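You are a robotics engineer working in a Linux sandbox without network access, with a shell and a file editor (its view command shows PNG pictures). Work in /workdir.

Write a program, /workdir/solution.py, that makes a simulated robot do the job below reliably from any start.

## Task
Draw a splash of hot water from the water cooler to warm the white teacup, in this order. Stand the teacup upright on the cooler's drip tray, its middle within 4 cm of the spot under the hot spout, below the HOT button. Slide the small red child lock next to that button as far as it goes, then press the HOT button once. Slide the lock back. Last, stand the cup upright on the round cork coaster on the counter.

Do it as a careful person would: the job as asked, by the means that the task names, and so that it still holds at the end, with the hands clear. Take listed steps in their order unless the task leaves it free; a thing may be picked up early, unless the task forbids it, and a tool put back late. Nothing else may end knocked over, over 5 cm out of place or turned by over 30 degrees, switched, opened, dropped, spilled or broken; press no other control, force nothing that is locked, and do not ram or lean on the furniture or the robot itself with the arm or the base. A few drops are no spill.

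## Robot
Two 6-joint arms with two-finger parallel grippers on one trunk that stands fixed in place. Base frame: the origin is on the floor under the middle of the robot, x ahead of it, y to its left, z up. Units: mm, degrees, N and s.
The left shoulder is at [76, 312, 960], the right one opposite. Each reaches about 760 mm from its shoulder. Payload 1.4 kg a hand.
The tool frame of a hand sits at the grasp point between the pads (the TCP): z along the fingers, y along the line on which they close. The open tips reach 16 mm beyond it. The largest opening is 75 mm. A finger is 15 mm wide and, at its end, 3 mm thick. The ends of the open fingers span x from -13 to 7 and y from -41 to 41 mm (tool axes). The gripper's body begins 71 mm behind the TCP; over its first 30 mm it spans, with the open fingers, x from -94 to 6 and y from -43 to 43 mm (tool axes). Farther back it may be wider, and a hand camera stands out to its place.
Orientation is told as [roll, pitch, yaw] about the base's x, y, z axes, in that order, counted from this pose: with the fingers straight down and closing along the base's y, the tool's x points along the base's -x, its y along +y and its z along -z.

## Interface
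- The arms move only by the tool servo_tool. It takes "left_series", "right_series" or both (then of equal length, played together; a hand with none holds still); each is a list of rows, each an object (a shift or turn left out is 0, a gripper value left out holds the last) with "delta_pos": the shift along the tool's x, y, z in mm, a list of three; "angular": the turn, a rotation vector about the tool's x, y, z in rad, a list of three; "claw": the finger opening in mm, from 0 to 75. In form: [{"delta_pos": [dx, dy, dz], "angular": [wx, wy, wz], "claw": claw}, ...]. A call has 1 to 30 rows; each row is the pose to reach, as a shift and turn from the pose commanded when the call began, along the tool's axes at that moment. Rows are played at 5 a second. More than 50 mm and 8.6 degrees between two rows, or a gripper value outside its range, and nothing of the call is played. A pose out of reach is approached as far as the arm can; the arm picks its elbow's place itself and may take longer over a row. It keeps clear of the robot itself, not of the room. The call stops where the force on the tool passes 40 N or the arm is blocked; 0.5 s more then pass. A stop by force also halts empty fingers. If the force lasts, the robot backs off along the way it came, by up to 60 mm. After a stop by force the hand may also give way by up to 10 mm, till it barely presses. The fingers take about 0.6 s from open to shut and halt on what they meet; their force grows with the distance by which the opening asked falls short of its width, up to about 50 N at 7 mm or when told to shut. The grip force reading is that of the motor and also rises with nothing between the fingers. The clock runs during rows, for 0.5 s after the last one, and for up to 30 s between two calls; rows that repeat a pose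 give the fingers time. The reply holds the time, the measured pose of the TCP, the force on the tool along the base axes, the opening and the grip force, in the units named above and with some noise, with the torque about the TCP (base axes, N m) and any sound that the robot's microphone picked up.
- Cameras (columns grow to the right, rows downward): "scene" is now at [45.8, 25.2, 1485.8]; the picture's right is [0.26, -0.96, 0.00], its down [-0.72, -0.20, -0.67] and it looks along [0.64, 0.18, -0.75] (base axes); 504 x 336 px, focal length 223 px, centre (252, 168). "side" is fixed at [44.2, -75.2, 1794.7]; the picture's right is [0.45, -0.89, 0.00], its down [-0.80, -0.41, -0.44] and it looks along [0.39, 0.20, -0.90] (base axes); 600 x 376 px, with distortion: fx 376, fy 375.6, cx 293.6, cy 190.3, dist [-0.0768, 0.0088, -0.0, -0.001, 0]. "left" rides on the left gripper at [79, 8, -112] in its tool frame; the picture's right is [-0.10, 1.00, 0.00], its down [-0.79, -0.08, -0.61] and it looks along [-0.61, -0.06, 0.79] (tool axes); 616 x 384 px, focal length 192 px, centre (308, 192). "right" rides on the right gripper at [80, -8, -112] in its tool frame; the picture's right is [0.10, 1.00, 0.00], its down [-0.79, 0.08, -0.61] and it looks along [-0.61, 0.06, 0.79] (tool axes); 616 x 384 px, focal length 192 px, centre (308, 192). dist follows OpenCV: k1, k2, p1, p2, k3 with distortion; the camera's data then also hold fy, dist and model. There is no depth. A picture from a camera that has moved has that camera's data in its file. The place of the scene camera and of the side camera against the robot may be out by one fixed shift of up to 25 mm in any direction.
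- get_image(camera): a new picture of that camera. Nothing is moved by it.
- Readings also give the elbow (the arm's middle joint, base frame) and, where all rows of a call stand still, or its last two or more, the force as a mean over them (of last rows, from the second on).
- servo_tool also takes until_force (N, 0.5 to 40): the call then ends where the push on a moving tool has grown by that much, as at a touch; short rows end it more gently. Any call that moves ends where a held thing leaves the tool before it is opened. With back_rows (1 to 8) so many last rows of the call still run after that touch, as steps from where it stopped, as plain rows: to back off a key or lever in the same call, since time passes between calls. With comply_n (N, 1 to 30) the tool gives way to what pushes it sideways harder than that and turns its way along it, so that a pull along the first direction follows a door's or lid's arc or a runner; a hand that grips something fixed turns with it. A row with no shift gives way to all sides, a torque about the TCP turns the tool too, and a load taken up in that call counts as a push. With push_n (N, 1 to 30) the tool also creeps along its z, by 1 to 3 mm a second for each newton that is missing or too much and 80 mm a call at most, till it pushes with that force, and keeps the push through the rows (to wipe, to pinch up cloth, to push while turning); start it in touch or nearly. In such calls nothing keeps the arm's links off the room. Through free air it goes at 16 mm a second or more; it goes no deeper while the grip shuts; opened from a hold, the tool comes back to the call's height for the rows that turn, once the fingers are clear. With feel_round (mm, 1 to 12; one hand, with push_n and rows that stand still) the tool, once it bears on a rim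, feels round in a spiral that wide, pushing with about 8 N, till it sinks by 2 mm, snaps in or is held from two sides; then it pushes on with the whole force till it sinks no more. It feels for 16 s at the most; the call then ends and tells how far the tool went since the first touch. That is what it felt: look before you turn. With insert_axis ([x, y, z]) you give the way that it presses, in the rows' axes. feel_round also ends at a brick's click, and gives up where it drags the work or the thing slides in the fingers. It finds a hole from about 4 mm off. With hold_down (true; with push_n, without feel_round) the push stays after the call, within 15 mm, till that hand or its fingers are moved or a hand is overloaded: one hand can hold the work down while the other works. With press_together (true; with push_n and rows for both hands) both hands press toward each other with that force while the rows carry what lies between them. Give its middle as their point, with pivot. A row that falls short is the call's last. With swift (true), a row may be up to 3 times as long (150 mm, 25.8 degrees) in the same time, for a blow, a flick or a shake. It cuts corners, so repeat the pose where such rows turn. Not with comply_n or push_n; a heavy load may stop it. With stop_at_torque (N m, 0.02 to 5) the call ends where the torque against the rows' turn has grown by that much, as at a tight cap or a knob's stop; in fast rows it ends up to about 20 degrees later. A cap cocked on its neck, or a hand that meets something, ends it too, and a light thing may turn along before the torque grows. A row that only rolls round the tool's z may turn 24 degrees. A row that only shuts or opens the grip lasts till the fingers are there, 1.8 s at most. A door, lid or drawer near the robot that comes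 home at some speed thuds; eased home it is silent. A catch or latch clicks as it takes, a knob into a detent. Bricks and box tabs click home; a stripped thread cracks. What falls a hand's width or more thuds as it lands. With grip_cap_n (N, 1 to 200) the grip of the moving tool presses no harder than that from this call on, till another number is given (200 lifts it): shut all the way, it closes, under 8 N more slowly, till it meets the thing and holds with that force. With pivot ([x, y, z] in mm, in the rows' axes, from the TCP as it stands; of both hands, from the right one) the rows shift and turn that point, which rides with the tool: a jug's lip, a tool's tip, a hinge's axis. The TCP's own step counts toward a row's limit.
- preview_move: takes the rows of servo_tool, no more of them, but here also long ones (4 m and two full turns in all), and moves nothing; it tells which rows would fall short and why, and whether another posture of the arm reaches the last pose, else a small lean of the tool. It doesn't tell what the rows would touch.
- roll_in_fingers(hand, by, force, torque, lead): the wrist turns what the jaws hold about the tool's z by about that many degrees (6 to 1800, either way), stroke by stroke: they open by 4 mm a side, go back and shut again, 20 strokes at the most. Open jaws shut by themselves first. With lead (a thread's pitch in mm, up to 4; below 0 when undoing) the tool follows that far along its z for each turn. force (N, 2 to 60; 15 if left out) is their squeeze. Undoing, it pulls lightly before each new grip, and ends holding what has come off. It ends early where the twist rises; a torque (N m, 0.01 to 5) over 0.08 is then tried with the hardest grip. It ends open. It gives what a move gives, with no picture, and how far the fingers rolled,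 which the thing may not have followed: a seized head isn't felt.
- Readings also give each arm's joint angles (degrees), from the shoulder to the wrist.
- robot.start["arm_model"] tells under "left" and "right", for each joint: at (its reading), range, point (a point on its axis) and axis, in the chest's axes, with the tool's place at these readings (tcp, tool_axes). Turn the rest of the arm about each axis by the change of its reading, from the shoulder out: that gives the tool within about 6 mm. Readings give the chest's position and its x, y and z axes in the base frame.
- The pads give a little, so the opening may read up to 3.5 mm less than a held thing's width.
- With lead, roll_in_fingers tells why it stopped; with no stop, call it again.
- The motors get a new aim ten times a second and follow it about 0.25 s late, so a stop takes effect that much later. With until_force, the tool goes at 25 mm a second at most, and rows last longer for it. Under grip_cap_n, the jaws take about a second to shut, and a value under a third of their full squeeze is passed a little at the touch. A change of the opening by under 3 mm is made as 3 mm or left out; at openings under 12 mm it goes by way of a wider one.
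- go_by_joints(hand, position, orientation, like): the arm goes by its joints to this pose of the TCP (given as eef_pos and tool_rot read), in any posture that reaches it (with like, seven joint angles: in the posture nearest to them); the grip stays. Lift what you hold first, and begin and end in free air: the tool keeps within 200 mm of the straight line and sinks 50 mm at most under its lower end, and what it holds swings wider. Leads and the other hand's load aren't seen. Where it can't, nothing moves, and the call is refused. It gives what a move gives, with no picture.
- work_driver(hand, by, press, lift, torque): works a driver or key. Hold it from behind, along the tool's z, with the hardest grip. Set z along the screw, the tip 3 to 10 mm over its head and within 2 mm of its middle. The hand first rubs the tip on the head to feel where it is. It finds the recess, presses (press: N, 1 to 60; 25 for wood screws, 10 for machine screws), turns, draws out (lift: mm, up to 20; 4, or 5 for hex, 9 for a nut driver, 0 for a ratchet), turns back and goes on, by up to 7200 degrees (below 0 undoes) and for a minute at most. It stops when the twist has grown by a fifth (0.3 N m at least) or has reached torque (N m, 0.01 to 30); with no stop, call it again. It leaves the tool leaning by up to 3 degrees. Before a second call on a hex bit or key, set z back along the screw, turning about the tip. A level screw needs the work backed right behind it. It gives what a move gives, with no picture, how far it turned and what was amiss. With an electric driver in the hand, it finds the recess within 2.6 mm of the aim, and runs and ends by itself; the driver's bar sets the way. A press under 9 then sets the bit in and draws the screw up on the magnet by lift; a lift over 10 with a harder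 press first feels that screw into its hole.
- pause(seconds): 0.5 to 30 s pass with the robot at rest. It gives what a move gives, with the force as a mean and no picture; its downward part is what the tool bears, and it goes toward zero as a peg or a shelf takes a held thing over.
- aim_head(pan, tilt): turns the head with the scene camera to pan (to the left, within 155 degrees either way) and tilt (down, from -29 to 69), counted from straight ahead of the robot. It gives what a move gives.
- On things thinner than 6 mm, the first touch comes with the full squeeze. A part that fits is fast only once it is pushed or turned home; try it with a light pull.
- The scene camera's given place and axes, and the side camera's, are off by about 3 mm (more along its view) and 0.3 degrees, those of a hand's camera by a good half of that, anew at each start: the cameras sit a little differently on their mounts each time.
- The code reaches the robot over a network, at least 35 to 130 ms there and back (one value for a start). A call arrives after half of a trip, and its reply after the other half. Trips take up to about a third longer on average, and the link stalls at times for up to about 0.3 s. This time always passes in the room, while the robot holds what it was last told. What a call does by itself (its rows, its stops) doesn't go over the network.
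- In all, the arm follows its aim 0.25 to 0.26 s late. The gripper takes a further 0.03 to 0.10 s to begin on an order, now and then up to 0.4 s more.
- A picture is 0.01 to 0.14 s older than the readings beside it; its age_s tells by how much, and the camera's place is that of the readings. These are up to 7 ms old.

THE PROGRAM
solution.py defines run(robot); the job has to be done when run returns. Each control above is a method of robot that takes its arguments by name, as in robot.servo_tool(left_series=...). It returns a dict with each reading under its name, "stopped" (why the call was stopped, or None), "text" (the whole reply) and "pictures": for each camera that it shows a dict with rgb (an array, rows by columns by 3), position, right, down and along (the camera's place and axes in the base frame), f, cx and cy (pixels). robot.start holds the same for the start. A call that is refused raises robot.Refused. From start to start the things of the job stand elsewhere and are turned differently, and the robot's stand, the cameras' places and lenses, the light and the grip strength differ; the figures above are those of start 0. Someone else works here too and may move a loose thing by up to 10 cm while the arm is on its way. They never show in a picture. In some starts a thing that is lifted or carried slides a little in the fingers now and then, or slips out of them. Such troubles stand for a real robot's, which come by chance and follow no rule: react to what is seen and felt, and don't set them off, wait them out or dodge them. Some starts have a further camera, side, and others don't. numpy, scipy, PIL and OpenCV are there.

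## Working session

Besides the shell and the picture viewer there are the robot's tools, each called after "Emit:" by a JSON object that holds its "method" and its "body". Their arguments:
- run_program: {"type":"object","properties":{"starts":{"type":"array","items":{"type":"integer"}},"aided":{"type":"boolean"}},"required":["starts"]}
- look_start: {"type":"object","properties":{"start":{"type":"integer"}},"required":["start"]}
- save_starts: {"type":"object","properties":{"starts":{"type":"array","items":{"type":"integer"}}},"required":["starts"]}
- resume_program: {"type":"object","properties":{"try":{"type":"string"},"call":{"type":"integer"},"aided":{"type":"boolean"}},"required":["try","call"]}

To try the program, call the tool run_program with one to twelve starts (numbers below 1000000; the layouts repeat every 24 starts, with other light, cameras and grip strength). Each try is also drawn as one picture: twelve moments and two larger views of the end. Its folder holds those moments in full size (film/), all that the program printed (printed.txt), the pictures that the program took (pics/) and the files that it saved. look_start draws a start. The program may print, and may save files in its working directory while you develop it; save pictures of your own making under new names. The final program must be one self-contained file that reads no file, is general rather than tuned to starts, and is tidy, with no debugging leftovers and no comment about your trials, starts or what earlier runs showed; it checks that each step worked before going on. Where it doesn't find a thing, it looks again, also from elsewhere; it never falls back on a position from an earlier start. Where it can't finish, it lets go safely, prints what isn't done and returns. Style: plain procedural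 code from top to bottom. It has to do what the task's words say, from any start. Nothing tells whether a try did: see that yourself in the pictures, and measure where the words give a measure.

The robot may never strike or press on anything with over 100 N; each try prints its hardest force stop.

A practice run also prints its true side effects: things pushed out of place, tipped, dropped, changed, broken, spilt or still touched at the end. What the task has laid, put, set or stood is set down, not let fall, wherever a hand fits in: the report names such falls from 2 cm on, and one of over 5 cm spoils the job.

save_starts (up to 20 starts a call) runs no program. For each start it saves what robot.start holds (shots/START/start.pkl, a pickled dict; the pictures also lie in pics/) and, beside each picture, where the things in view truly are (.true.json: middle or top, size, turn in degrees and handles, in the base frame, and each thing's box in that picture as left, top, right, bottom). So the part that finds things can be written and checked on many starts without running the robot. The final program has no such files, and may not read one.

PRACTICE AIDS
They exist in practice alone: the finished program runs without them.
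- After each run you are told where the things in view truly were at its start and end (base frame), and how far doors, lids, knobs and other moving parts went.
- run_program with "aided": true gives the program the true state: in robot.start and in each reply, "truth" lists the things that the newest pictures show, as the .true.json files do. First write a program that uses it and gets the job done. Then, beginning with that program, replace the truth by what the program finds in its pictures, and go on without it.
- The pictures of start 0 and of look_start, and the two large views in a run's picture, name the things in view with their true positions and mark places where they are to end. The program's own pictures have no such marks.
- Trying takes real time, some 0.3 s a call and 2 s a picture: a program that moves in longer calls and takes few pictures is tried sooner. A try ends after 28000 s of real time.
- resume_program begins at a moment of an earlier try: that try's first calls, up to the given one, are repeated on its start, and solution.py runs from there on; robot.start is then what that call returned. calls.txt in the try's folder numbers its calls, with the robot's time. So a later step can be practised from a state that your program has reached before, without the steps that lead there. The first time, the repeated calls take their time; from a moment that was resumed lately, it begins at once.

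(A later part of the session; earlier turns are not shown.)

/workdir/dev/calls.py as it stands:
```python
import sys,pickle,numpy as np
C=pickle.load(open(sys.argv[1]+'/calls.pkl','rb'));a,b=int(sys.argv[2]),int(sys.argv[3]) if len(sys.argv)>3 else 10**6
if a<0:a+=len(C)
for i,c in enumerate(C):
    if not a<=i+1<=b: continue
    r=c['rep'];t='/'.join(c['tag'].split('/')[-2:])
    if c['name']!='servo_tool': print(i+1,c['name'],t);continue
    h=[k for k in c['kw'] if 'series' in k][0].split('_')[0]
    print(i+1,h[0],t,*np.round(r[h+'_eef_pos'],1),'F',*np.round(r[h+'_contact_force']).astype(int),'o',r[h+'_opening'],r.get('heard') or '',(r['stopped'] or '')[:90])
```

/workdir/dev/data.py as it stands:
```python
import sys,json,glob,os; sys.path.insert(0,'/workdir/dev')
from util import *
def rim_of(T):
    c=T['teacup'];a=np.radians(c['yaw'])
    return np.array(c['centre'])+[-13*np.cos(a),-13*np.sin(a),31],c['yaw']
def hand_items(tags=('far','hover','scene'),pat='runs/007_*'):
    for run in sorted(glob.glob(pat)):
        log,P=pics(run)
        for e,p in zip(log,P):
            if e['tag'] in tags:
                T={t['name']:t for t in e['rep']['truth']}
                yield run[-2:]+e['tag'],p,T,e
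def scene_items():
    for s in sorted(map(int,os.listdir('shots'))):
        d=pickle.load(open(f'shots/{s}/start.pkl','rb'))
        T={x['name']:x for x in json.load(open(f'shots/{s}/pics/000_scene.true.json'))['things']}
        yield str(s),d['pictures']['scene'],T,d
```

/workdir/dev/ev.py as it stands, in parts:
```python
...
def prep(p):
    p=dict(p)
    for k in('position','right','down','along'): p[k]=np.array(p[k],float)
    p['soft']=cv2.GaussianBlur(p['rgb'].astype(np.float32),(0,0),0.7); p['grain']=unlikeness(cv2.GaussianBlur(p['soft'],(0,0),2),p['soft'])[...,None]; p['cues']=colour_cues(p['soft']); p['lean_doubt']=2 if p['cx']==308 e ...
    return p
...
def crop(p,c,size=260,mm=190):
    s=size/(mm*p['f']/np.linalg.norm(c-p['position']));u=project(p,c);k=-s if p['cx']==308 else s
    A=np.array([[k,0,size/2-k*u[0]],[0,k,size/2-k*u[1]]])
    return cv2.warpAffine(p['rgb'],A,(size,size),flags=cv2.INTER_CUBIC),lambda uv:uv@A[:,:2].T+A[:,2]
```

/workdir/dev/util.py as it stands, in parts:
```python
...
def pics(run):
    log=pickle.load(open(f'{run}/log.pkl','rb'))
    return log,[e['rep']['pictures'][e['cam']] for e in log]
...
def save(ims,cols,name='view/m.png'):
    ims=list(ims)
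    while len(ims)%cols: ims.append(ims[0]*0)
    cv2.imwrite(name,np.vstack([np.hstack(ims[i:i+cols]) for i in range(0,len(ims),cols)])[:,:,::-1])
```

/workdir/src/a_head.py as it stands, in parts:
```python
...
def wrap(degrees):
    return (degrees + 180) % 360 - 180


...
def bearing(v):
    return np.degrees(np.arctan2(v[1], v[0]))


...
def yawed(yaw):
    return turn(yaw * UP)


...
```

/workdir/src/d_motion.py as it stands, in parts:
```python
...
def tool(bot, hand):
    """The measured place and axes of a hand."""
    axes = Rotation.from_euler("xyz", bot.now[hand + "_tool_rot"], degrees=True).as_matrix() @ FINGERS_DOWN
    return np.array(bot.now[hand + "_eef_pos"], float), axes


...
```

Emit:
{"method": "run_program", "body": {"starts": [86,87,88,89,90,91,92,93,94,95], "aided": true}}

```text
start 86: the program ran to its end; ended at 348 s after 280 calls; force stops 0; side effects: none; picture: runs/016_start86/film.png
truly, at the start (base frame, mm): teacup middle [385.0, 236.0, 941.0], turned 8.0 degrees; tray under the hot spout top [585.0, -180.0, 600.0], turned -90.0 degrees; water cooler child lock middle [512.0, -115.0, 900.0], slid to -0.0 (shut 0.0, open 22.0); water cooler hot button middle [516.0, -180.0, 900.0], slid to -0.0 (shut 0.0, open 3.0); cork coaster middle [491.0, 395.0, 913.0], turned -160.0 degrees; water cooler cold button middle [516.0, -300.0, 900.0], slid to -0.0 (shut 0.0, open 3.0); dishwasher start button middle [316.0, 731.0, 815.0], slid to -0.0 (shut 0.0, open 3.0); water bill envelope middle [554.0, 600.0, 911.0], turned 20.0 degrees; end cabinet drawer middle [518.0, 429.0, 776.0], slid to 0.0 (shut 0.0, open 420.0); power bill envelope middle [584.0, 620.0, 914.0], turned -10.0 degrees; dishwasher cancel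 button middle [316.0, 801.0, 815.0], slid to -0.0 (shut 0.0, open 3.0); empty five-gallon jug middle [690.0, -250.0, 1242.0], turned 0.0 degrees
truly, at the end (base frame, mm): teacup middle [485.0, 390.0, 947.0], turned -163.0 degrees; tray under the hot spout top [585.0, -180.0, 600.0], turned -90.0 degrees; water cooler child lock middle [512.0, -115.0, 900.0], slid to -0.0 (shut 0.0, open 22.0); water cooler hot button middle [516.0, -180.0, 900.0], slid to -0.0 (shut 0.0, open 3.0); cork coaster middle [491.0, 395.0, 913.0], turned -160.0 degrees; dishwasher start button middle [316.0, 731.0, 815.0], slid to -0.0 (shut 0.0, open 3.0); water bill envelope middle [554.0, 600.0, 911.0], turned 20.0 degrees; water cooler cold button middle [516.0, -300.0, 900.0], slid to -0.0 (shut 0.0, open 3.0); power bill envelope middle [584.0, 620.0, 914.0], turned -10.0 degrees; end cabinet drawer middle [518.0, 429.0, 776.0], slid to 0.0 (shut 0.0, open 420.0)
truly, parts that move: water cooler child lock slides from 0 (shut) to 22 (open) mm: -0 at the start, -0 to 22 on the way, -0 at the end; water cooler hot button slides from 0 (shut) to 3 (open) mm: -0 at the start, -0 to 3 on the way, -0 at the end; water cooler cold button slides from 0 (shut) to 3 (open) mm: -0 at the start, -0 to -0 on the way, -0 at the end; dishwasher start button slides from 0 (shut) to 3 (open) mm: -0 at the start, -0 to -0 on the way, -0 at the end; end cabinet drawer slides from 0 (shut) to 420 (open) mm: 0 at the start, 0 to 0 on the way, 0 at the end; dishwasher cancel button slides from 0 (shut) to 3 (open) mm: -0 at the start, -0 to -0 on the way, -0 at the end; water cooler door turns from 0 (shut) to 100 (open) degrees: 0 at the start, 0 to 0 on the way, 0 at the end
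Trouble: the cup does not stand as it did.
Done: the cup stands on the coaster with its splash of hot water.

start 87: the program ran to its end; ended at 372 s after 310 calls; force stops 0; side effects: none; picture: runs/016_start87/film.png
truly, at the start (base frame, mm): teacup middle [521.0, 282.0, 941.0], turned 10.0 degrees; tray under the hot spout top [585.0, -180.0, 600.0], turned -90.0 degrees; water cooler child lock middle [512.0, -115.0, 900.0], slid to -0.0 (shut 0.0, open 22.0); water cooler hot button middle [516.0, -180.0, 900.0], slid to -0.0 (shut 0.0, open 3.0); cork coaster middle [470.0, 513.0, 913.0], turned 85.0 degrees; water cooler cold button middle [516.0, -300.0, 900.0], slid to -0.0 (shut 0.0, open 3.0); dishwasher start button middle [316.0, 731.0, 815.0], slid to -0.0 (shut 0.0, open 3.0); water bill envelope middle [510.0, 681.0, 911.0], turned 20.0 degrees; end cabinet drawer middle [518.0, 429.0, 776.0], slid to 0.0 (shut 0.0, open 420.0); power bill envelope middle [540.0, 701.0, 914.0], turned -10.0 degrees; dishwasher cancel button middle [316.0, 801.0, 815.0], slid to -0.0 (shut 0.0, open 3.0); empty five-gallon jug middle [690.0, -250.0, 1242.0], turned 0.0 degrees
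truly, at the end (base frame, mm): teacup middle [463.0, 508.0, 947.0], turned -150.0 degrees; tray under the hot spout top [585.0, -180.0, 600.0], turned -90.0 degrees; water cooler child lock middle [512.0, -115.0, 900.0], slid to -0.0 (shut 0.0, open 22.0); water cooler hot button middle [516.0, -180.0, 900.0], slid to -0.0 (shut 0.0, open 3.0); cork coaster middle [470.0, 513.0, 913.0], turned 85.0 degrees; water bill envelope middle [510.0, 681.0, 911.0], turned 20.0 degrees; power bill envelope middle [540.0, 701.0, 914.0], turned -10.0 degrees; water cooler cold button middle [516.0, -300.0, 900.0], slid to -0.0 (shut 0.0, open 3.0); end cabinet drawer middle [518.0, 429.0, 776.0], slid to 0.0 (shut 0.0, open 420.0)
truly, parts that move: water cooler child lock slides from 0 (shut) to 22 (open) mm: -0 at the start, -0 to 22 on the way, -0 at the end; water cooler hot button slides from 0 (shut) to 3 (open) mm: -0 at the start, -0 to 3 on the way, -0 at the end; water cooler cold button slides from 0 (shut) to 3 (open) mm: -0 at the start, -0 to -0 on the way, -0 at the end; dishwasher start button slides from 0 (shut) to 3 (open) mm: -0 at the start, -0 to -0 on the way, -0 at the end; end cabinet drawer slides from 0 (shut) to 420 (open) mm: 0 at the start, 0 to 0 on the way, 0 at the end; dishwasher cancel button slides from 0 (shut) to 3 (open) mm: -0 at the start, -0 to -0 on the way, -0 at the end; water cooler door turns from 0 (shut) to 100 (open) degrees: 0 at the start, 0 to 0 on the way, 0 at the end
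Trouble: the cup does not stand in the middle of the coaster.
Done: the cup stands on the coaster with its splash of hot water.

start 88: the program ran to its end; ended at 313 s after 254 calls; force stops 0; side effects: none; picture: runs/016_start88/film.png
truly, at the start (base frame, mm): teacup middle [335.0, 280.0, 941.0], turned -1.0 degrees; tray under the hot spout top [585.0, -180.0, 600.0], turned -90.0 degrees; water cooler child lock middle [512.0, -115.0, 900.0], slid to -0.0 (shut 0.0, open 22.0); water cooler hot button middle [516.0, -180.0, 900.0], slid to -0.0 (shut 0.0, open 3.0); cork coaster middle [541.0, 450.0, 913.0], turned 57.0 degrees; water cooler cold button middle [516.0, -300.0, 900.0], slid to -0.0 (shut 0.0, open 3.0); dishwasher start button middle [316.0, 731.0, 815.0], slid to -0.0 (shut 0.0, open 3.0); water bill envelope middle [510.0, 672.0, 911.0], turned 20.0 degrees; end cabinet drawer middle [518.0, 429.0, 776.0], slid to 0.0 (shut 0.0, open 420.0); power bill envelope middle [540.0, 692.0, 914.0], turned -10.0 degrees; dishwasher cancel button middle [316.0, 801.0, 815.0], slid to -0.0 (shut 0.0, open 3.0); empty five-gallon jug middle [690.0, -250.0, 1242.0], turned 0.0 degrees
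truly, at the end (base frame, mm): teacup middle [536.0, 448.0, 947.0], turned -161.0 degrees; tray under the hot spout top [585.0, -180.0, 600.0], turned -90.0 degrees; water cooler child lock middle [512.0, -115.0, 900.0], slid to -0.0 (shut 0.0, open 22.0); water cooler hot button middle [516.0, -180.0, 900.0], slid to -0.0 (shut 0.0, open 3.0); cork coaster middle [541.0, 450.0, 913.0], turned 57.0 degrees; dishwasher start button middle [316.0, 731.0, 815.0], slid to -0.0 (shut 0.0, open 3.0); water bill envelope middle [510.0, 672.0, 911.0], turned 20.0 degrees; water cooler cold button middle [516.0, -300.0, 900.0], slid to -0.0 (shut 0.0, open 3.0); power bill envelope middle [540.0, 692.0, 914.0], turned -10.0 degrees; end cabinet drawer middle [518.0, 429.0, 776.0], slid to 0.0 (shut 0.0, open 420.0)
truly, parts that move: water cooler child lock slides from 0 (shut) to 22 (open) mm: -0 at the start, -0 to 22 on the way, -0 at the end; water cooler hot button slides from 0 (shut) to 3 (open) mm: -0 at the start, -0 to 3 on the way, -0 at the end; water cooler cold button slides from 0 (shut) to 3 (open) mm: -0 at the start, -0 to -0 on the way, -0 at the end; dishwasher start button slides from 0 (shut) to 3 (open) mm: -0 at the start, -0 to -0 on the way, -0 at the end; end cabinet drawer slides from 0 (shut) to 420 (open) mm: 0 at the start, 0 to 0 on the way, 0 at the end; dishwasher cancel button slides from 0 (shut) to 3 (open) mm: -0 at the start, -0 to -0 on the way, -0 at the end; water cooler door turns from 0 (shut) to 100 (open) degrees: 0 at the start, 0 to 0 on the way, 0 at the end
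Done: the cup stands on the coaster with its splash of hot water.

start 89: the program ran to its end; ended at 326 s after 262 calls; force stops 0; side effects: none; picture: runs/016_start89/film.png
truly, at the start (base frame, mm): teacup middle [495.0, 205.0, 941.0], turned 102.0 degrees; tray under the hot spout top [585.0, -230.0, 600.0], turned -90.0 degrees; water cooler child lock middle [512.0, -165.0, 900.0], slid to -0.0 (shut 0.0, open 22.0); water cooler hot button middle [516.0, -230.0, 900.0], slid to -0.0 (shut 0.0, open 3.0); cork coaster middle [492.0, 342.0, 913.0], turned -167.0 degrees; water cooler cold button middle [516.0, -350.0, 900.0], slid to -0.0 (shut 0.0, open 3.0); water bill envelope middle [464.0, 550.0, 911.0], turned 20.0 degrees; power bill envelope middle [494.0, 570.0, 914.0], turned -10.0 degrees; dishwasher start button middle [316.0, 681.0, 815.0], slid to -0.0 (shut 0.0, open 3.0); dishwasher cancel button middle [316.0, 751.0, 815.0], slid to -0.0 (shut 0.0, open 3.0); end cabinet drawer middle [518.0, 379.0, 776.0], slid to 0.0 (shut 0.0, open 420.0); empty five-gallon jug middle [690.0, -300.0, 1242.0], turned 0.0 degrees
truly, at the end (base frame, mm): teacup middle [484.0, 346.0, 947.0], turned -175.0 degrees; tray under the hot spout top [585.0, -230.0, 600.0], turned -90.0 degrees; water cooler child lock middle [512.0, -165.0, 900.0], slid to -0.0 (shut 0.0, open 22.0); water cooler hot button middle [516.0, -230.0, 900.0], slid to -0.0 (shut 0.0, open 3.0); cork coaster middle [492.0, 342.0, 913.0], turned -167.0 degrees; water bill envelope middle [464.0, 550.0, 911.0], turned 20.0 degrees; dishwasher start button middle [316.0, 681.0, 815.0], slid to -0.0 (shut 0.0, open 3.0); power bill envelope middle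 [494.0, 570.0, 914.0], turned -10.0 degrees; dishwasher cancel button middle [316.0, 751.0, 815.0], slid to -0.0 (shut 0.0, open 3.0); water cooler cold button middle [516.0, -350.0, 900.0], slid to -0.0 (shut 0.0, open 3.0); end cabinet drawer middle [518.0, 379.0, 776.0], slid to 0.0 (shut 0.0, open 420.0)
truly, parts that move: water cooler child lock slides from 0 (shut) to 22 (open) mm: -0 at the start, -0 to 22 on the way, -0 at the end; water cooler hot button slides from 0 (shut) to 3 (open) mm: -0 at the start, -0 to 3 on the way, -0 at the end; water cooler cold button slides from 0 (shut) to 3 (open) mm: -0 at the start, -0 to -0 on the way, -0 at the end; dishwasher start button slides from 0 (shut) to 3 (open) mm: -0 at the start, -0 to -0 on the way, -0 at the end; dishwasher cancel button slides from 0 (shut) to 3 (open) mm: -0 at the start, -0 to -0 on the way, -0 at the end; end cabinet drawer slides from 0 (shut) to 420 (open) mm: 0 at the start, 0 to 0 on the way, 0 at the end; water cooler door turns from 0 (shut) to 100 (open) degrees: 0 at the start, 0 to 0 on the way, 0 at the end
Done: the cup stands on the coaster with its splash of hot water.

start 90: the program ran to its end; ended at 329 s after 264 calls; force stops 0; side effects: none; picture: runs/016_start90/film.png
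truly, at the start (base frame, mm): teacup middle [556.0, 256.0, 941.0], turned 176.0 degrees; tray under the hot spout top [585.0, -180.0, 600.0], turned -90.0 degrees; water cooler child lock middle [512.0, -115.0, 900.0], slid to -0.0 (shut 0.0, open 22.0); water cooler hot button middle [516.0, -180.0, 900.0], slid to -0.0 (shut 0.0, open 3.0); cork coaster middle [535.0, 425.0, 913.0], turned 35.0 degrees; water cooler cold button middle [516.0, -300.0, 900.0], slid to -0.0 (shut 0.0, open 3.0); dishwasher start button middle [316.0, 731.0, 815.0], slid to -0.0 (shut 0.0, open 3.0); water bill envelope middle [551.0, 600.0, 911.0], turned 20.0 degrees; end cabinet drawer middle [518.0, 429.0, 776.0], slid to 0.0 (shut 0.0, open 420.0); power bill envelope middle [581.0, 620.0, 914.0], turned -10.0 degrees; dishwasher cancel button middle [316.0, 801.0, 815.0], slid to -0.0 (shut 0.0, open 3.0); empty five-gallon jug middle [690.0, -250.0, 1242.0], turned 0.0 degrees
truly, at the end (base frame, mm): teacup middle [525.0, 425.0, 947.0], turned -164.0 degrees; tray under the hot spout top [585.0, -180.0, 600.0], turned -90.0 degrees; water cooler child lock middle [512.0, -115.0, 900.0], slid to -0.0 (shut 0.0, open 22.0); water cooler hot button middle [516.0, -180.0, 900.0], slid to -0.0 (shut 0.0, open 3.0); cork coaster middle [535.0, 425.0, 913.0], turned 35.0 degrees; dishwasher start button middle [316.0, 731.0, 815.0], slid to -0.0 (shut 0.0, open 3.0); water bill envelope middle [551.0, 600.0, 911.0], turned 20.0 degrees; water cooler cold button middle [516.0, -300.0, 900.0], slid to -0.0 (shut 0.0, open 3.0); power bill envelope middle [581.0, 620.0, 914.0], turned -10.0 degrees; end cabinet drawer middle [518.0, 429.0, 776.0], slid to 0.0 (shut 0.0, open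 420.0)
truly, parts that move: water cooler child lock slides from 0 (shut) to 22 (open) mm: -0 at the start, -0 to 22 on the way, -0 at the end; water cooler hot button slides from 0 (shut) to 3 (open) mm: -0 at the start, -0 to 3 on the way, -0 at the end; water cooler cold button slides from 0 (shut) to 3 (open) mm: -0 at the start, -0 to -0 on the way, -0 at the end; dishwasher start button slides from 0 (shut) to 3 (open) mm: -0 at the start, -0 to -0 on the way, -0 at the end; end cabinet drawer slides from 0 (shut) to 420 (open) mm: 0 at the start, 0 to 0 on the way, 0 at the end; dishwasher cancel button slides from 0 (shut) to 3 (open) mm: -0 at the start, -0 to -0 on the way, -0 at the end; water cooler door turns from 0 (shut) to 100 (open) degrees: 0 at the start, 0 to 0 on the way, 0 at the end
Done: the cup stands on the coaster with its splash of hot water.

start 91: the program ran to its end; ended at 320 s after 277 calls; force stops 0; side effects: none; picture: runs/016_start91/film.png
truly, at the start (base frame, mm): teacup middle [501.0, 245.0, 941.0], turned -14.0 degrees; tray under the hot spout top [585.0, -180.0, 600.0], turned -90.0 degrees; water cooler child lock middle [512.0, -115.0, 900.0], slid to -0.0 (shut 0.0, open 22.0); water cooler hot button middle [516.0, -180.0, 900.0], slid to -0.0 (shut 0.0, open 3.0); cork coaster middle [425.0, 420.0, 913.0], turned -100.0 degrees; water cooler cold button middle [516.0, -300.0, 900.0], slid to -0.0 (shut 0.0, open 3.0); dishwasher start button middle [316.0, 731.0, 815.0], slid to -0.0 (shut 0.0, open 3.0); end cabinet drawer middle [518.0, 429.0, 776.0], slid to 0.0 (shut 0.0, open 420.0); water bill envelope middle [581.0, 600.0, 911.0], turned 20.0 degrees; dishwasher cancel button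 middle [316.0, 801.0, 815.0], slid to -0.0 (shut 0.0, open 3.0); empty five-gallon jug middle [690.0, -250.0, 1242.0], turned 0.0 degrees; power bill envelope middle [611.0, 620.0, 914.0], turned -10.0 degrees
truly, at the end (base frame, mm): teacup middle [417.0, 419.0, 947.0], turned -165.0 degrees; tray under the hot spout top [585.0, -180.0, 600.0], turned -90.0 degrees; water cooler child lock middle [512.0, -115.0, 900.0], slid to -0.0 (shut 0.0, open 22.0); water cooler hot button middle [516.0, -180.0, 900.0], slid to -0.0 (shut 0.0, open 3.0); cork coaster middle [425.0, 420.0, 913.0], turned -100.0 degrees; dishwasher start button middle [316.0, 731.0, 815.0], slid to -0.0 (shut 0.0, open 3.0); water bill envelope middle [581.0, 600.0, 911.0], turned 20.0 degrees; water cooler cold button middle [516.0, -300.0, 900.0], slid to -0.0 (shut 0.0, open 3.0); end cabinet drawer middle [518.0, 429.0, 776.0], slid to 0.0 (shut 0.0, open 420.0); power bill envelope middle [611.0, 620.0, 914.0], turned -10.0 degrees
truly, parts that move: water cooler child lock slides from 0 (shut) to 22 (open) mm: -0 at the start, -0 to 22 on the way, -0 at the end; water cooler hot button slides from 0 (shut) to 3 (open) mm: -0 at the start, -0 to 3 on the way, -0 at the end; water cooler cold button slides from 0 (shut) to 3 (open) mm: -0 at the start, -0 to -0 on the way, -0 at the end; dishwasher start button slides from 0 (shut) to 3 (open) mm: -0 at the start, -0 to -0 on the way, -0 at the end; end cabinet drawer slides from 0 (shut) to 420 (open) mm: 0 at the start, 0 to 0 on the way, 0 at the end; dishwasher cancel button slides from 0 (shut) to 3 (open) mm: -0 at the start, -0 to -0 on the way, -0 at the end; water cooler door turns from 0 (shut) to 100 (open) degrees: 0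 at the start, 0 to 0 on the way, 0 at the end
Done: the cup stands on the coaster with its splash of hot water.

start 92: the program ran to its end; ended at 245 s after 212 calls; force stops 0; side effects: none; picture: runs/016_start92/film.png
truly, at the start (base frame, mm): teacup middle [433.0, -291.0, 941.0], turned 116.0 degrees; tray under the hot spout top [286.0, -753.0, 600.0], turned -135.0 degrees; water cooler child lock middle [281.0, -656.0, 900.0], slid to -0.0 (shut 0.0, open 22.0); water cooler hot button middle [238.0, -704.0, 900.0], slid to -0.0 (shut 0.0, open 3.0); cork coaster middle [600.0, -142.0, 913.0], turned 140.0 degrees; water cooler cold button middle [153.0, -789.0, 900.0], slid to -0.0 (shut 0.0, open 3.0); dishwasher start button middle [740.0, 81.0, 815.0], slid to -0.0 (shut 0.0, open 3.0); dishwasher cancel button middle [790.0, 131.0, 815.0], slid to -0.0 (shut 0.0, open 3.0)
truly, at the end (base frame, mm): teacup middle [599.0, -149.0, 947.0], turned -162.0 degrees; tray under the hot spout top [286.0, -753.0, 600.0], turned -135.0 degrees; water cooler child lock middle [281.0, -656.0, 900.0], slid to 0.0 (shut 0.0, open 22.0); water cooler hot button middle [238.0, -704.0, 900.0], slid to -0.0 (shut 0.0, open 3.0); cork coaster middle [600.0, -142.0, 913.0], turned 140.0 degrees; water cooler cold button middle [153.0, -789.0, 900.0], slid to -0.0 (shut 0.0, open 3.0); empty five-gallon jug middle [311.0, -877.0, 1242.0], turned -45.0 degrees
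truly, parts that move: water cooler child lock slides from 0 (shut) to 22 (open) mm: -0 at the start, -0 to 22 on the way, 0 at the end; water cooler hot button slides from 0 (shut) to 3 (open) mm: -0 at the start, -0 to 3 on the way, -0 at the end; water cooler cold button slides from 0 (shut) to 3 (open) mm: -0 at the start, -0 to -0 on the way, -0 at the end; dishwasher start button slides from 0 (shut) to 3 (open) mm: -0 at the start, -0 to -0 on the way, -0 at the end; dishwasher cancel button slides from 0 (shut) to 3 (open) mm: -0 at the start, -0 to -0 on the way, -0 at the end; end cabinet drawer slides from 0 (shut) to 420 (open) mm: 0 at the start, 0 to 0 on the way, 0 at the end; water cooler door turns from 0 (shut) to 100 (open) degrees: 0 at the start, 0 to 0 on the way, 0 at the end
Done: the cup stands on the coaster with its splash of hot water.

start 93: the program ran to its end; ended at 327 s after 264 calls; force stops 0; side effects: none; picture: runs/016_start93/film.png
truly, at the start (base frame, mm): teacup middle [486.0, 236.0, 941.0], turned 177.0 degrees; tray under the hot spout top [585.0, -180.0, 600.0], turned -90.0 degrees; water cooler child lock middle [512.0, -115.0, 900.0], slid to -0.0 (shut 0.0, open 22.0); water cooler hot button middle [516.0, -180.0, 900.0], slid to -0.0 (shut 0.0, open 3.0); cork coaster middle [540.0, 413.0, 913.0], turned -139.0 degrees; water cooler cold button middle [516.0, -300.0, 900.0], slid to -0.0 (shut 0.0, open 3.0); dishwasher start button middle [316.0, 731.0, 815.0], slid to -0.0 (shut 0.0, open 3.0); water bill envelope middle [549.0, 600.0, 911.0], turned 20.0 degrees; end cabinet drawer middle [518.0, 429.0, 776.0], slid to 0.0 (shut 0.0, open 420.0); power bill envelope middle [579.0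, 620.0, 914.0], turned -10.0 degrees; dishwasher cancel button middle [316.0, 801.0, 815.0], slid to -0.0 (shut 0.0, open 3.0); empty five-gallon jug middle [690.0, -250.0, 1242.0], turned 0.0 degrees
truly, at the end (base frame, mm): teacup middle [529.0, 415.0, 947.0], turned -162.0 degrees; tray under the hot spout top [585.0, -180.0, 600.0], turned -90.0 degrees; water cooler child lock middle [512.0, -115.0, 900.0], slid to -0.0 (shut 0.0, open 22.0); water cooler hot button middle [516.0, -180.0, 900.0], slid to -0.0 (shut 0.0, open 3.0); cork coaster middle [540.0, 413.0, 913.0], turned -139.0 degrees; water bill envelope middle [549.0, 600.0, 911.0], turned 20.0 degrees; power bill envelope middle [579.0, 620.0, 914.0], turned -10.0 degrees; water cooler cold button middle [516.0, -300.0, 900.0], slid to -0.0 (shut 0.0, open 3.0); end cabinet drawer middle [518.0, 429.0, 776.0], slid to 0.0 (shut 0.0, open 420.0)
truly, parts that move: water cooler child lock slides from 0 (shut) to 22 (open) mm: -0 at the start, -0 to 22 on the way, -0 at the end; water cooler hot button slides from 0 (shut) to 3 (open) mm: -0 at the start, -0 to 3 on the way, -0 at the end; water cooler cold button slides from 0 (shut) to 3 (open) mm: -0 at the start, -0 to -0 on the way, -0 at the end; dishwasher start button slides from 0 (shut) to 3 (open) mm: -0 at the start, -0 to -0 on the way, -0 at the end; end cabinet drawer slides from 0 (shut) to 420 (open) mm: 0 at the start, 0 to 0 on the way, 0 at the end; dishwasher cancel button slides from 0 (shut) to 3 (open) mm: -0 at the start, -0 to -0 on the way, -0 at the end; water cooler door turns from 0 (shut) to 100 (open) degrees: 0 at the start, 0 to 0 on the way, 0 at the end
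Done: the cup stands on the coaster with its splash of hot water.

start 94: the program ran to its end; ended at 316 s after 265 calls; force stops 0; side effects: none; picture: runs/016_start94/film.png
truly, at the start (base frame, mm): teacup middle [493.0, 265.0, 941.0], turned -70.0 degrees; tray under the hot spout top [585.0, -180.0, 600.0], turned -90.0 degrees; water cooler child lock middle [512.0, -115.0, 900.0], slid to -0.0 (shut 0.0, open 22.0); water cooler hot button middle [516.0, -180.0, 900.0], slid to -0.0 (shut 0.0, open 3.0); cork coaster middle [530.0, 447.0, 913.0], turned 24.0 degrees; water cooler cold button middle [516.0, -300.0, 900.0], slid to -0.0 (shut 0.0, open 3.0); dishwasher start button middle [316.0, 731.0, 815.0], slid to -0.0 (shut 0.0, open 3.0); water bill envelope middle [547.0, 600.0, 911.0], turned 20.0 degrees; end cabinet drawer middle [518.0, 429.0, 776.0], slid to 0.0 (shut 0.0, open 420.0); power bill envelope middle [577.0, 620.0, 914.0], turned -10.0 degrees; dishwasher cancel button middle [316.0, 801.0, 815.0], slid to -0.0 (shut 0.0, open 3.0); empty five-gallon jug middle [690.0, -250.0, 1242.0], turned 0.0 degrees
truly, at the end (base frame, mm): teacup middle [518.0, 451.0, 947.0], turned -160.0 degrees; tray under the hot spout top [585.0, -180.0, 600.0], turned -90.0 degrees; water cooler child lock middle [512.0, -115.0, 900.0], slid to -0.0 (shut 0.0, open 22.0); water cooler hot button middle [516.0, -180.0, 900.0], slid to -0.0 (shut 0.0, open 3.0); cork coaster middle [530.0, 447.0, 913.0], turned 24.0 degrees; dishwasher start button middle [316.0, 731.0, 815.0], slid to -0.0 (shut 0.0, open 3.0); water bill envelope middle [547.0, 600.0, 911.0], turned 20.0 degrees; water cooler cold button middle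 [516.0, -300.0, 900.0], slid to -0.0 (shut 0.0, open 3.0); power bill envelope middle [577.0, 620.0, 914.0], turned -10.0 degrees; end cabinet drawer middle [518.0, 429.0, 776.0], slid to 0.0 (shut 0.0, open 420.0)
truly, parts that move: water cooler child lock slides from 0 (shut) to 22 (open) mm: -0 at the start, -0 to 22 on the way, -0 at the end; water cooler hot button slides from 0 (shut) to 3 (open) mm: -0 at the start, -0 to 3 on the way, -0 at the end; water cooler cold button slides from 0 (shut) to 3 (open) mm: -0 at the start, -0 to -0 on the way, -0 at the end; dishwasher start button slides from 0 (shut) to 3 (open) mm: -0 at the start, -0 to -0 on the way, -0 at the end; end cabinet drawer slides from 0 (shut) to 420 (open) mm: 0 at the start, 0 to 0 on the way, 0 at the end; dishwasher cancel button slides from 0 (shut) to 3 (open) mm: -0 at the start, -0 to -0 on the way, -0 at the end; water cooler door turns from 0 (shut) to 100 (open) degrees: 0 at the start, 0 to 0 on the way, 0 at the end
Done: the cup stands on the coaster with its splash of hot water.

start 95: the program ran to its end; ended at 464 s after 377 calls; force stops 0; side effects: teacup tipped; spilled 24 ml or g; something was spilt; picture: runs/016_start95/film.png
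truly, at the start (base frame, mm): teacup middle [472.0, 257.0, 941.0], turned -107.0 degrees; tray under the hot spout top [585.0, -180.0, 600.0], turned -90.0 degrees; water cooler child lock middle [512.0, -115.0, 900.0], slid to -0.0 (shut 0.0, open 22.0); water cooler hot button middle [516.0, -180.0, 900.0], slid to -0.0 (shut 0.0, open 3.0); cork coaster middle [559.0, 411.0, 913.0], turned -117.0 degrees; water cooler cold button middle [516.0, -300.0, 900.0], slid to -0.0 (shut 0.0, open 3.0); dishwasher start button middle [316.0, 731.0, 815.0], slid to -0.0 (shut 0.0, open 3.0); water bill envelope middle [510.0, 666.0, 911.0], turned 20.0 degrees; end cabinet drawer middle [518.0, 429.0, 776.0], slid to 0.0 (shut 0.0, open 420.0); power bill envelope middle [540.0, 686.0, 914.0], turned -10.0 degrees; dishwasher cancel button middle [316.0, 801.0, 815.0], slid to -0.0 (shut 0.0, open 3.0); empty five-gallon jug middle [690.0, -250.0, 1242.0], turned 0.0 degrees
truly, at the end (base frame, mm): teacup middle [402.0, 306.0, 939.0], turned 173.0 degrees; tray under the hot spout top [585.0, -180.0, 600.0], turned -90.0 degrees; water cooler child lock middle [512.0, -115.0, 900.0], slid to -0.0 (shut 0.0, open 22.0); water cooler hot button middle [516.0, -180.0, 900.0], slid to -0.0 (shut 0.0, open 3.0); cork coaster middle [572.0, 407.0, 913.0], turned -121.0 degrees; water bill envelope middle [510.0, 666.0, 911.0], turned 20.0 degrees; power bill envelope middle [540.0, 686.0, 914.0], turned -10.0 degrees; water cooler cold button middle [516.0, -300.0, 900.0], slid to -0.0 (shut 0.0, open 3.0); end cabinet drawer middle [518.0, 429.0, 776.0], slid to 0.0 (shut 0.0, open 420.0)
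truly, parts that move: water cooler child lock slides from 0 (shut) to 22 (open) mm: -0 at the start, -0 to 22 on the way, -0 at the end; water cooler hot button slides from 0 (shut) to 3 (open) mm: -0 at the start, -0 to 3 on the way, -0 at the end; water cooler cold button slides from 0 (shut) to 3 (open) mm: -0 at the start, -0 to -0 on the way, -0 at the end; dishwasher start button slides from 0 (shut) to 3 (open) mm: -0 at the start, -0 to -0 on the way, -0 at the end; end cabinet drawer slides from 0 (shut) to 420 (open) mm: 0 at the start, 0 to 0 on the way, 0 at the end; dishwasher cancel button slides from 0 (shut) to 3 (open) mm: -0 at the start, -0 to -0 on the way, -0 at the end; water cooler door turns from 0 (shut) to 100 (open) degrees: 0 at the start, 0 to 0 on the way, 0 at the end
Trouble: the cup slipped out of the fingers.
Trouble: the cup slipped out of the fingers.
Trouble: the fingers missed the cup.
Trouble while withdrawing: the left hand did not get to where it was sent.
Trouble: the left hand did not see the cup.
Not done: stand the cup on the coaster
```

```bash
cd /workdir && python dev/an.py '016*'; python - <<'E'
import pickle,numpy as np
np.set_printoptions(precision=1,suppress=True)
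L=pickle.load(open('/workdir/runs/016_start95/log.pkl','rb'))
for i,e in enumerate(L):
    if e['call']>200: print(i,e['call'],e['tag'].split('/')[-2:],[(t['centre'],t['yaw'],t['tilt']) for t in e['rep']['truth'] if t['name']=='teacup'],e.get('found',{}).get('place'))
C=pickle.load(open('/workdir/runs/016_start95/calls.pkl','rb'))
print([i+1 for i,c in enumerate(C) if 'withdraw/grip' in c['tag']])
E
```

```text
016_start86 tray [-6.  8.] tilt 7 F (15, 'leave_cup') grips l4 r11 r11 l11 minq 1.23 looks 14 / 12 panel 5 heard []
016_start87 tray [-6. -1.] tilt 4 F (16, 'slide_lock') grips l4 r13 r11 l15 l11 minq 1.19 looks 16 / 14 panel 5 heard []
016_start88 tray [-11.   9.] tilt 3 F (16, 'leave_cup') grips l4 r16 r11 l11 minq 1.19 looks 10 / 10 panel 5 heard []
016_start89 tray [-9. -3.] tilt 9 F (20, 'slide_lock') grips l5 r11 r11 l11 minq 1.06 looks 11 / 10 panel 5 heard []
016_start90 tray [ -4. -12.] tilt 7 F (16, 'slide_lock') grips l5 r11 r11 l11 minq 1.26 looks 10 / 10 panel 5 heard []
016_start91 tray [ -6. -11.] tilt 7 F (18, 'cup_to_coaster') grips l4 r11 r11 l11 minq 1.13 looks 11 / 10 panel 5 heard []
016_start92 tray [-9.  5.] tilt 9 F (13, '_run_code') grips r5 r11 r11 minq 1.15 looks 8 / 8 panel 5 heard []
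016_start93 tray [-10.  -5.] tilt 8 F (18, 'slide_lock') grips l4 r11 r11 l11 minq 1.27 looks 10 / 10 panel 5 heard []
016_start94 tray [-5.  1.] tilt 8 F (18, 'slide_lock') grips l4 r12 r11 l11 minq 1.13 looks 10 / 10 panel 5 heard []
016_start95 tray [ 8. 10.] tilt 58 F (18, 'fetch_from_counter') grips l4 r11 r11 r11 l11 l0 minq 0.86 looks 26 / 14 panel 5 heard []
16 220 ['locate_coaster', 'search_room'] [([530.0, -181.0, 631.0], 179.0, 0)] None
17 229 ['sight_before_grasp', 'close_look'] [([530.0, -181.0, 631.0], 179.0, 0)] None
18 231 ['sight_before_grasp', 'close_look'] [([530.0, -181.0, 631.0], 179.0, 0)] [ 534.1 -183.2  659.5]
19 270 ['locate_cup', 'search_room'] [([351.0, 264.0, 941.0], -153.0, 0)] None
20 274 ['inspect_cup', 'close_look'] [([351.0, 264.0, 941.0], -153.0, 0)] [357.3 273.  977.4]
21 277 ['sight_before_grasp', 'close_look'] [([351.0, 264.0, 941.0], -153.0, 0)] [358.2 273.2 971.2]
22 295 ['locate_coaster', 'search_room'] [([402.0, 306.0, 939.0], 173.0, 58)] None
23 300 ['locate_cup', 'search_room'] [([402.0, 306.0, 939.0], 173.0, 58)] None
24 303 ['locate_cup', 'search_room'] [([402.0, 306.0, 939.0], 173.0, 58)] None
25 306 ['inspect_cup', 'close_look'] [([402.0, 306.0, 939.0], 173.0, 58)] None
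26 308 ['inspect_cup', 'close_look'] [([402.0, 306.0, 939.0], 173.0, 58)] None
27 310 ['inspect_cup', 'close_look'] [([402.0, 306.0, 939.0], 173.0, 58)] None
28 312 ['inspect_cup', 'close_look'] [([402.0, 306.0, 939.0], 173.0, 58)] None
29 315 ['inspect_cup', 'close_look'] [([402.0, 306.0, 939.0], 173.0, 58)] [551.  408.2 923.3]
30 317 ['inspect_cup', 'close_look'] [([402.0, 306.0, 939.0], 173.0, 58)] None
31 320 ['inspect_cup', 'close_look'] [([402.0, 306.0, 939.0], 173.0, 58)] [553.1 405.2 923.4]
32 323 ['inspect_cup', 'close_look'] [([402.0, 306.0, 939.0], 173.0, 58)] None
33 329 ['inspect_cup', 'close_look'] [([402.0, 306.0, 939.0], 173.0, 58)] [552.8 412.4 923.4]
34 332 ['sight_before_grasp', 'close_look'] [([402.0, 306.0, 939.0], 173.0, 58)] None
35 334 ['sight_before_grasp', 'close_look'] [([402.0, 306.0, 939.0], 173.0, 58)] None
36 337 ['sight_before_grasp', 'close_look'] [([402.0, 306.0, 939.0], 173.0, 58)] [554.7 403.6 921.4]
37 358 ['locate_coaster', 'search_room'] [([402.0, 306.0, 939.0], 173.0, 58)] None
38 363 ['locate_cup', 'search_room'] [([402.0, 306.0, 939.0], 173.0, 58)] None
39 366 ['inspect_cup', 'close_look'] [([402.0, 306.0, 939.0], 173.0, 58)] None
40 368 ['inspect_cup', 'close_look'] [([402.0, 306.0, 939.0], 173.0, 58)] [409.9 307.6 951.8]
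41 371 ['sight_before_grasp', 'close_look'] [([402.0, 306.0, 939.0], 173.0, 58)] None
[207, 209, 285, 289, 346, 348, 352, 372, 376]
```

```bash
cd /workdir && python dev/calls.py runs/016_start95 203 207 | cut -c1-190; python dev/calls.py runs/016_start95 279 285 | cut -c1-190; python - <<'E'
import pickle,numpy as np
C=pickle.load(open('/workdir/runs/016_start95/calls.pkl','rb'))
for i in (204,205,206,282,283,284):
    c=C[i-1];h=[k for k in c['kw'] if 'series' in k][0];print(i,len(c['kw'][h]),c['rep']['clock'],c['rep'][h.split('_')[0]+'_grip_force'],[(t['centre'],t['yaw'],t['tilt']) for t in c['rep'].get('truth',[]) if t['name']=='teacup'])
print(C[283]['rep']['text'][:420])
E
cat > /tmp/v.py <<'E'
import sys; sys.path.insert(0,'/workdir/dev')
from ev import *
log,P=pics('runs/016_start95');ims=[]
for i in (17,21,22,40,33):
    p=prep(P[i]);T={x['name']:x for x in log[i]['rep']['truth']};ims.append(crop(p,np.array(T['teacup']['centre'] if i!=33 else T['cork coaster']['centre']),250,220)[0])
save(ims,5)
E
python /tmp/v.py
```

```text
203 r take_handle/move 540.7 -171.1 638.0 F -4 0 4 o 55.1  
204 r close_on_cup/grip 540.0 -172.1 636.2 F -3 0 4 o 11.0  
205 r take_handle/move 528.5 -176.3 640.1 F 3 1 -7 o 11.0  
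206 r pass_cooler/move 436.0 -181.8 672.0 F 0 0 -1 o 0.0  stopped in row 6 (right hand): the held thing left the tool; the commanded pose is now the
207 l withdraw/grip 215.2 521.6 1050.1 F 0 0 0 o 69.0  
279 l take_handle/move 294.1 239.8 953.4 F 0 0 3 o 55.1  
280 l take_handle/move 308.6 250.0 947.8 F -1 -2 2 o 55.1  
281 l close_on_cup/grip 309.1 249.4 946.2 F 0 -3 2 o 11.0  
282 l take_handle/move 300.5 251.2 957.7 F 0 2 -5 o 11.0  
283 l fetch_from_counter/move 300.5 250.6 979.6 F 1 1 -5 o 11.0  
284 l close_look/move 467.1 369.8 1021.0 F 0 0 0 o 0.0  stopped in row 8 (left hand): the held thing left the tool; the commanded pose is now the 
285 l withdraw/grip 467.1 369.6 1021.0 F 0 1 0 o 24.9  
204 4 235.4 57.0 [([593.0, -170.0, 632.0], -180.0, 2)]
205 3 236.6 56.9 [([580.0, -174.0, 632.0], -180.0, 2)]
206 6 238.8 43.8 [([530.0, -181.0, 631.0], 179.0, 0)]
282 3 343.2 57.5 [([341.0, 269.0, 950.0], -155.0, 3)]
283 3 344.4 57.2 [([341.0, 268.0, 972.0], -155.0, 3)]
284 8 346.9 41.5 [([402.0, 306.0, 939.0], 173.0, 58)]
clock: 346.9
left_eef_pos: [467.1, 369.8, 1021.0]
left_tool_rot: [-2.1, -53.4, 16.2]
left_contact_force: [0.5, -0.1, -0.2]
left_moment: [-0.03, -0.04, -0.01]
left_opening: 0.0
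left_grip_force: 41.5
left_joint angles: [-8.6, -5.4, 0.0, 114.4, 17.5, 94.0, 4.5]
left_elbow: [55.0, 299.0, 1223.1]
right_eef_pos: [217.8, -519.2, 1050.3]
right_tool_rot: [0.6, -34.6, -55.1]
right_contact_force: [0.5, 0.9, -0.2]
right_moment: 
```

View /workdir/view/m.png

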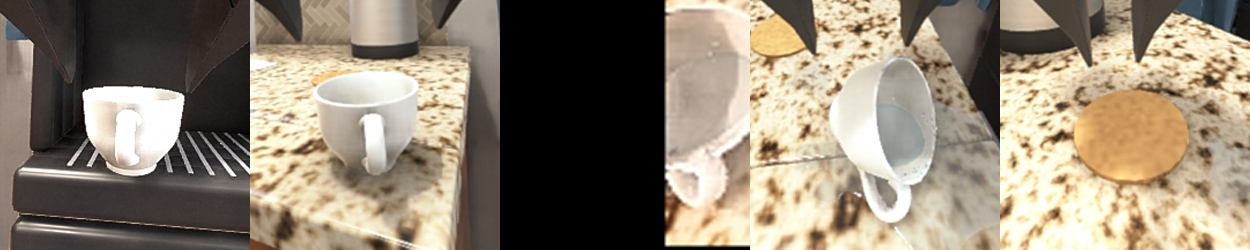

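```bash
cd /workdir && cat > dev/gr.py <<'E'
import sys; sys.path.insert(0,'/workdir/dev')
from ev import *
np.set_printoptions(precision=0)
for run in sorted(sum((glob.glob('runs/'+q) for q in sys.argv[1].split(',')),[])):
    C=pickle.load(open(run+'/calls.pkl','rb'));o=[]
    for i,c in enumerate(C):
        if c['tag'].endswith('take_handle/close_on_cup/grip'):
            h=[k for k in c['kw'] if 'series' in k][0].split('_')[0];T=lambda k:{t['name']:t for t in C[k]['rep'].get('truth',[])}
            j=max(k for k in range(i) if C[k]['name']=='get_image')
            if 'teacup' not in T(i) or 'teacup' not in T(j): continue
            (r0,y0),(r1,y1),(r2,y2)=rim_of(T(j)),rim_of(T(i-1)),rim_of(T(i));here,ax=tool(SimpleNamespace(now=c['rep']),h);yaw=bearing(ax[:,2])
            o.append(f"{h[0]}{c['rep'][h+'_opening']:.0f} dy{wrap(y0+180-yaw):.0f}>{wrap(y2+180-yaw):.0f} pre{np.linalg.norm(r1-r0):.0f} mv{yawed(-yaw)@(r2-r0)}")
    print(run[9:],' | '.join(o))
E
python dev/gr.py '015*,016*'; python - <<'E'
import pickle,numpy as np
np.set_printoptions(precision=1,suppress=True)
for r in ('87','86'):
  L=pickle.load(open(f'/workdir/runs/016_start{r}/log.pkl','rb'))
  for i,e in enumerate(L):
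    if (r=='87' and 220<e['call']<280) or (r=='86' and 20<e['call']<50): print(r,i,e['call'],e['tag'].split('/')[-2],[(t['centre'],t['yaw'],t['tilt']) for t in e['rep']['truth'] if t['name']=='teacup'],e.get('found',{}).get('place'),e.get('found',{}).get('pose',np.zeros(5))[3:])
E
```

```text
start80 r11 dy3>1 pre0 mv[-0.  0.  1.] | r11 dy1>1 pre0 mv[ 1. -1.  0.] | l11 dy-0>1 pre0 mv[ 4. -1.  1.]
start81 r11 dy1>0 pre0 mv[0. 1. 1.] | r11 dy1>1 pre0 mv[0. 0. 0.] | l11 dy4>1 pre0 mv[-1.  4.  1.]
start82 r11 dy0>-2 pre0 mv[1. 0. 0.] | r11 dy-0>-1 pre0 mv[ 1. -0.  0.] | l11 dy-1>-1 pre0 mv[1. 3. 1.]
start83 r13 dy-2>0 pre0 mv[0. 0. 0.] | r11 dy2>2 pre0 mv[0. 0. 0.] | l11 dy-2>-1 pre0 mv[1. 1. 0.]
start84 r11 dy-5>1 pre0 mv[1. 1. 1.] | r11 dy2>1 pre0 mv[-0.  1.  0.] | l11 dy-5>-4 pre0 mv[ 0. -3.  1.]
start85 r11 dy7>2 pre0 mv[-0.  2.  1.] | r11 dy2>2 pre0 mv[-0.  1.  0.] | l11 dy4>3 pre0 mv[1. 1. 1.]
start86 r11 dy4>-2 pre0 mv[ 4. -0.  1.] | r11 dy-3>-2 pre0 mv[1. 0. 0.] | l11 dy3>-0 pre0 mv[ 0. -2.  1.]
start87 r13 dy2>1 pre0 mv[1. 2. 0.] | r11 dy-0>1 pre0 mv[ 1. -2.  0.] | l15 dy2>2 pre0 mv[0. 1. 0.] | l11 dy4>3 pre0 mv[0. 1. 1.]
start88 r16 dy-2>-2 pre0 mv[-1.  1.  0.] | r11 dy-2>-2 pre0 mv[ 1. -0.  0.] | l11 dy-2>-1 pre0 mv[1. 0. 0.]
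start89 r11 dy-5>2 pre0 mv[ 1. -2.  1.] | r11 dy0>2 pre0 mv[-0. -1.  0.] | l11 dy-5>-4 pre0 mv[-0. -1.  2.]
start90 r11 dy2>2 pre0 mv[ 2. -1.  1.] | r11 dy3>2 pre0 mv[ 1. -2.  1.] | l11 dy-0>-0 pre0 mv[ 1. -1.  0.]
start91 r11 dy-4>4 pre0 mv[ 1. -3.  1.] | r11 dy3>4 pre0 mv[ 0. -3.  0.] | l11 dy-4>-3 pre0 mv[ 2. -1.  1.]
start92 r11 dy4>2 pre0 mv[ 1. -0.  1.] | r11 dy1>1 pre0 mv[0. 0. 0.]
start93 r11 dy1>2 pre0 mv[0. 2. 1.] | r11 dy2>2 pre0 mv[0. 0. 0.] | l11 dy2>0 pre0 mv[ 0. -0.  0.]
start94 r12 dy-4>0 pre0 mv[0. 2. 0.] | r11 dy0>0 pre0 mv[-0.  1.  0.] | l11 dy-3>-2 pre0 mv[2. 3. 2.]
start95 r11 dy-2>-1 pre0 mv[ 1. -0.  0.] | r11 dy10>-0 pre0 mv[ 0. -2.  1.] | r11 dy-1>-0 pre0 mv[-0. -1.  1.] | l11 dy0>-2 pre0 mv[0. 2. 0.]
87 16 222 inspect_cup [([345.0, 275.0, 941.0], -148.0, 0)] [351.3 284.1 973.5] [0.7 2.5]
87 17 225 sight_before_grasp [([345.0, 275.0, 941.0], -148.0, 0)] [358.7 285.6 965.2] [2.5 2.2]
87 18 236 cup_to_coaster [([439.0, 522.0, 1010.0], -150.0, 0)] None [0. 0.]
87 19 238 cup_to_coaster [([448.0, 517.0, 1011.0], -150.0, 1)] [470.1 506.7 909.2] [1.7 3.4]
87 20 258 cup_to_coaster [([458.0, 509.0, 947.0], -149.0, 0)] [468.2 507.7 969.7] [1.5 2.9]
87 21 268 locate_coaster [([458.0, 509.0, 947.0], -149.0, 0)] None [0. 0.]
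87 22 273 locate_cup [([458.0, 509.0, 947.0], -149.0, 0)] None [0. 0.]
87 23 275 inspect_cup [([458.0, 509.0, 947.0], -149.0, 0)] None [0. 0.]
87 24 277 inspect_cup [([458.0, 509.0, 947.0], -149.0, 0)] [465.4 508.  977.9] [0.1 2.2]
86 3 24 inspect_cup [([385.0, 236.0, 941.0], 8.0, 0)] [373.1 233.6 978.9] [-3.  -3.5]
86 4 27 sight_before_grasp [([381.0, 335.0, 941.0], 15.0, 0)] None [0. 0.]
86 5 29 sight_before_grasp [([381.0, 335.0, 941.0], 15.0, 0)] [366.  327.2 981.8] [-0.1 -4. ]
86 6 39 locate_cup [([381.0, 335.0, 941.0], 15.0, 0)] None [0. 0.]
86 7 42 inspect_cup [([381.0, 335.0, 941.0], 15.0, 0)] [368.3 336.3 980.7] [-1.1 -4.5]
86 8 45 sight_before_grasp [([381.0, 335.0, 941.0], 15.0, 0)] [368.6 327.  980.5] [-0.1 -3.8]
```

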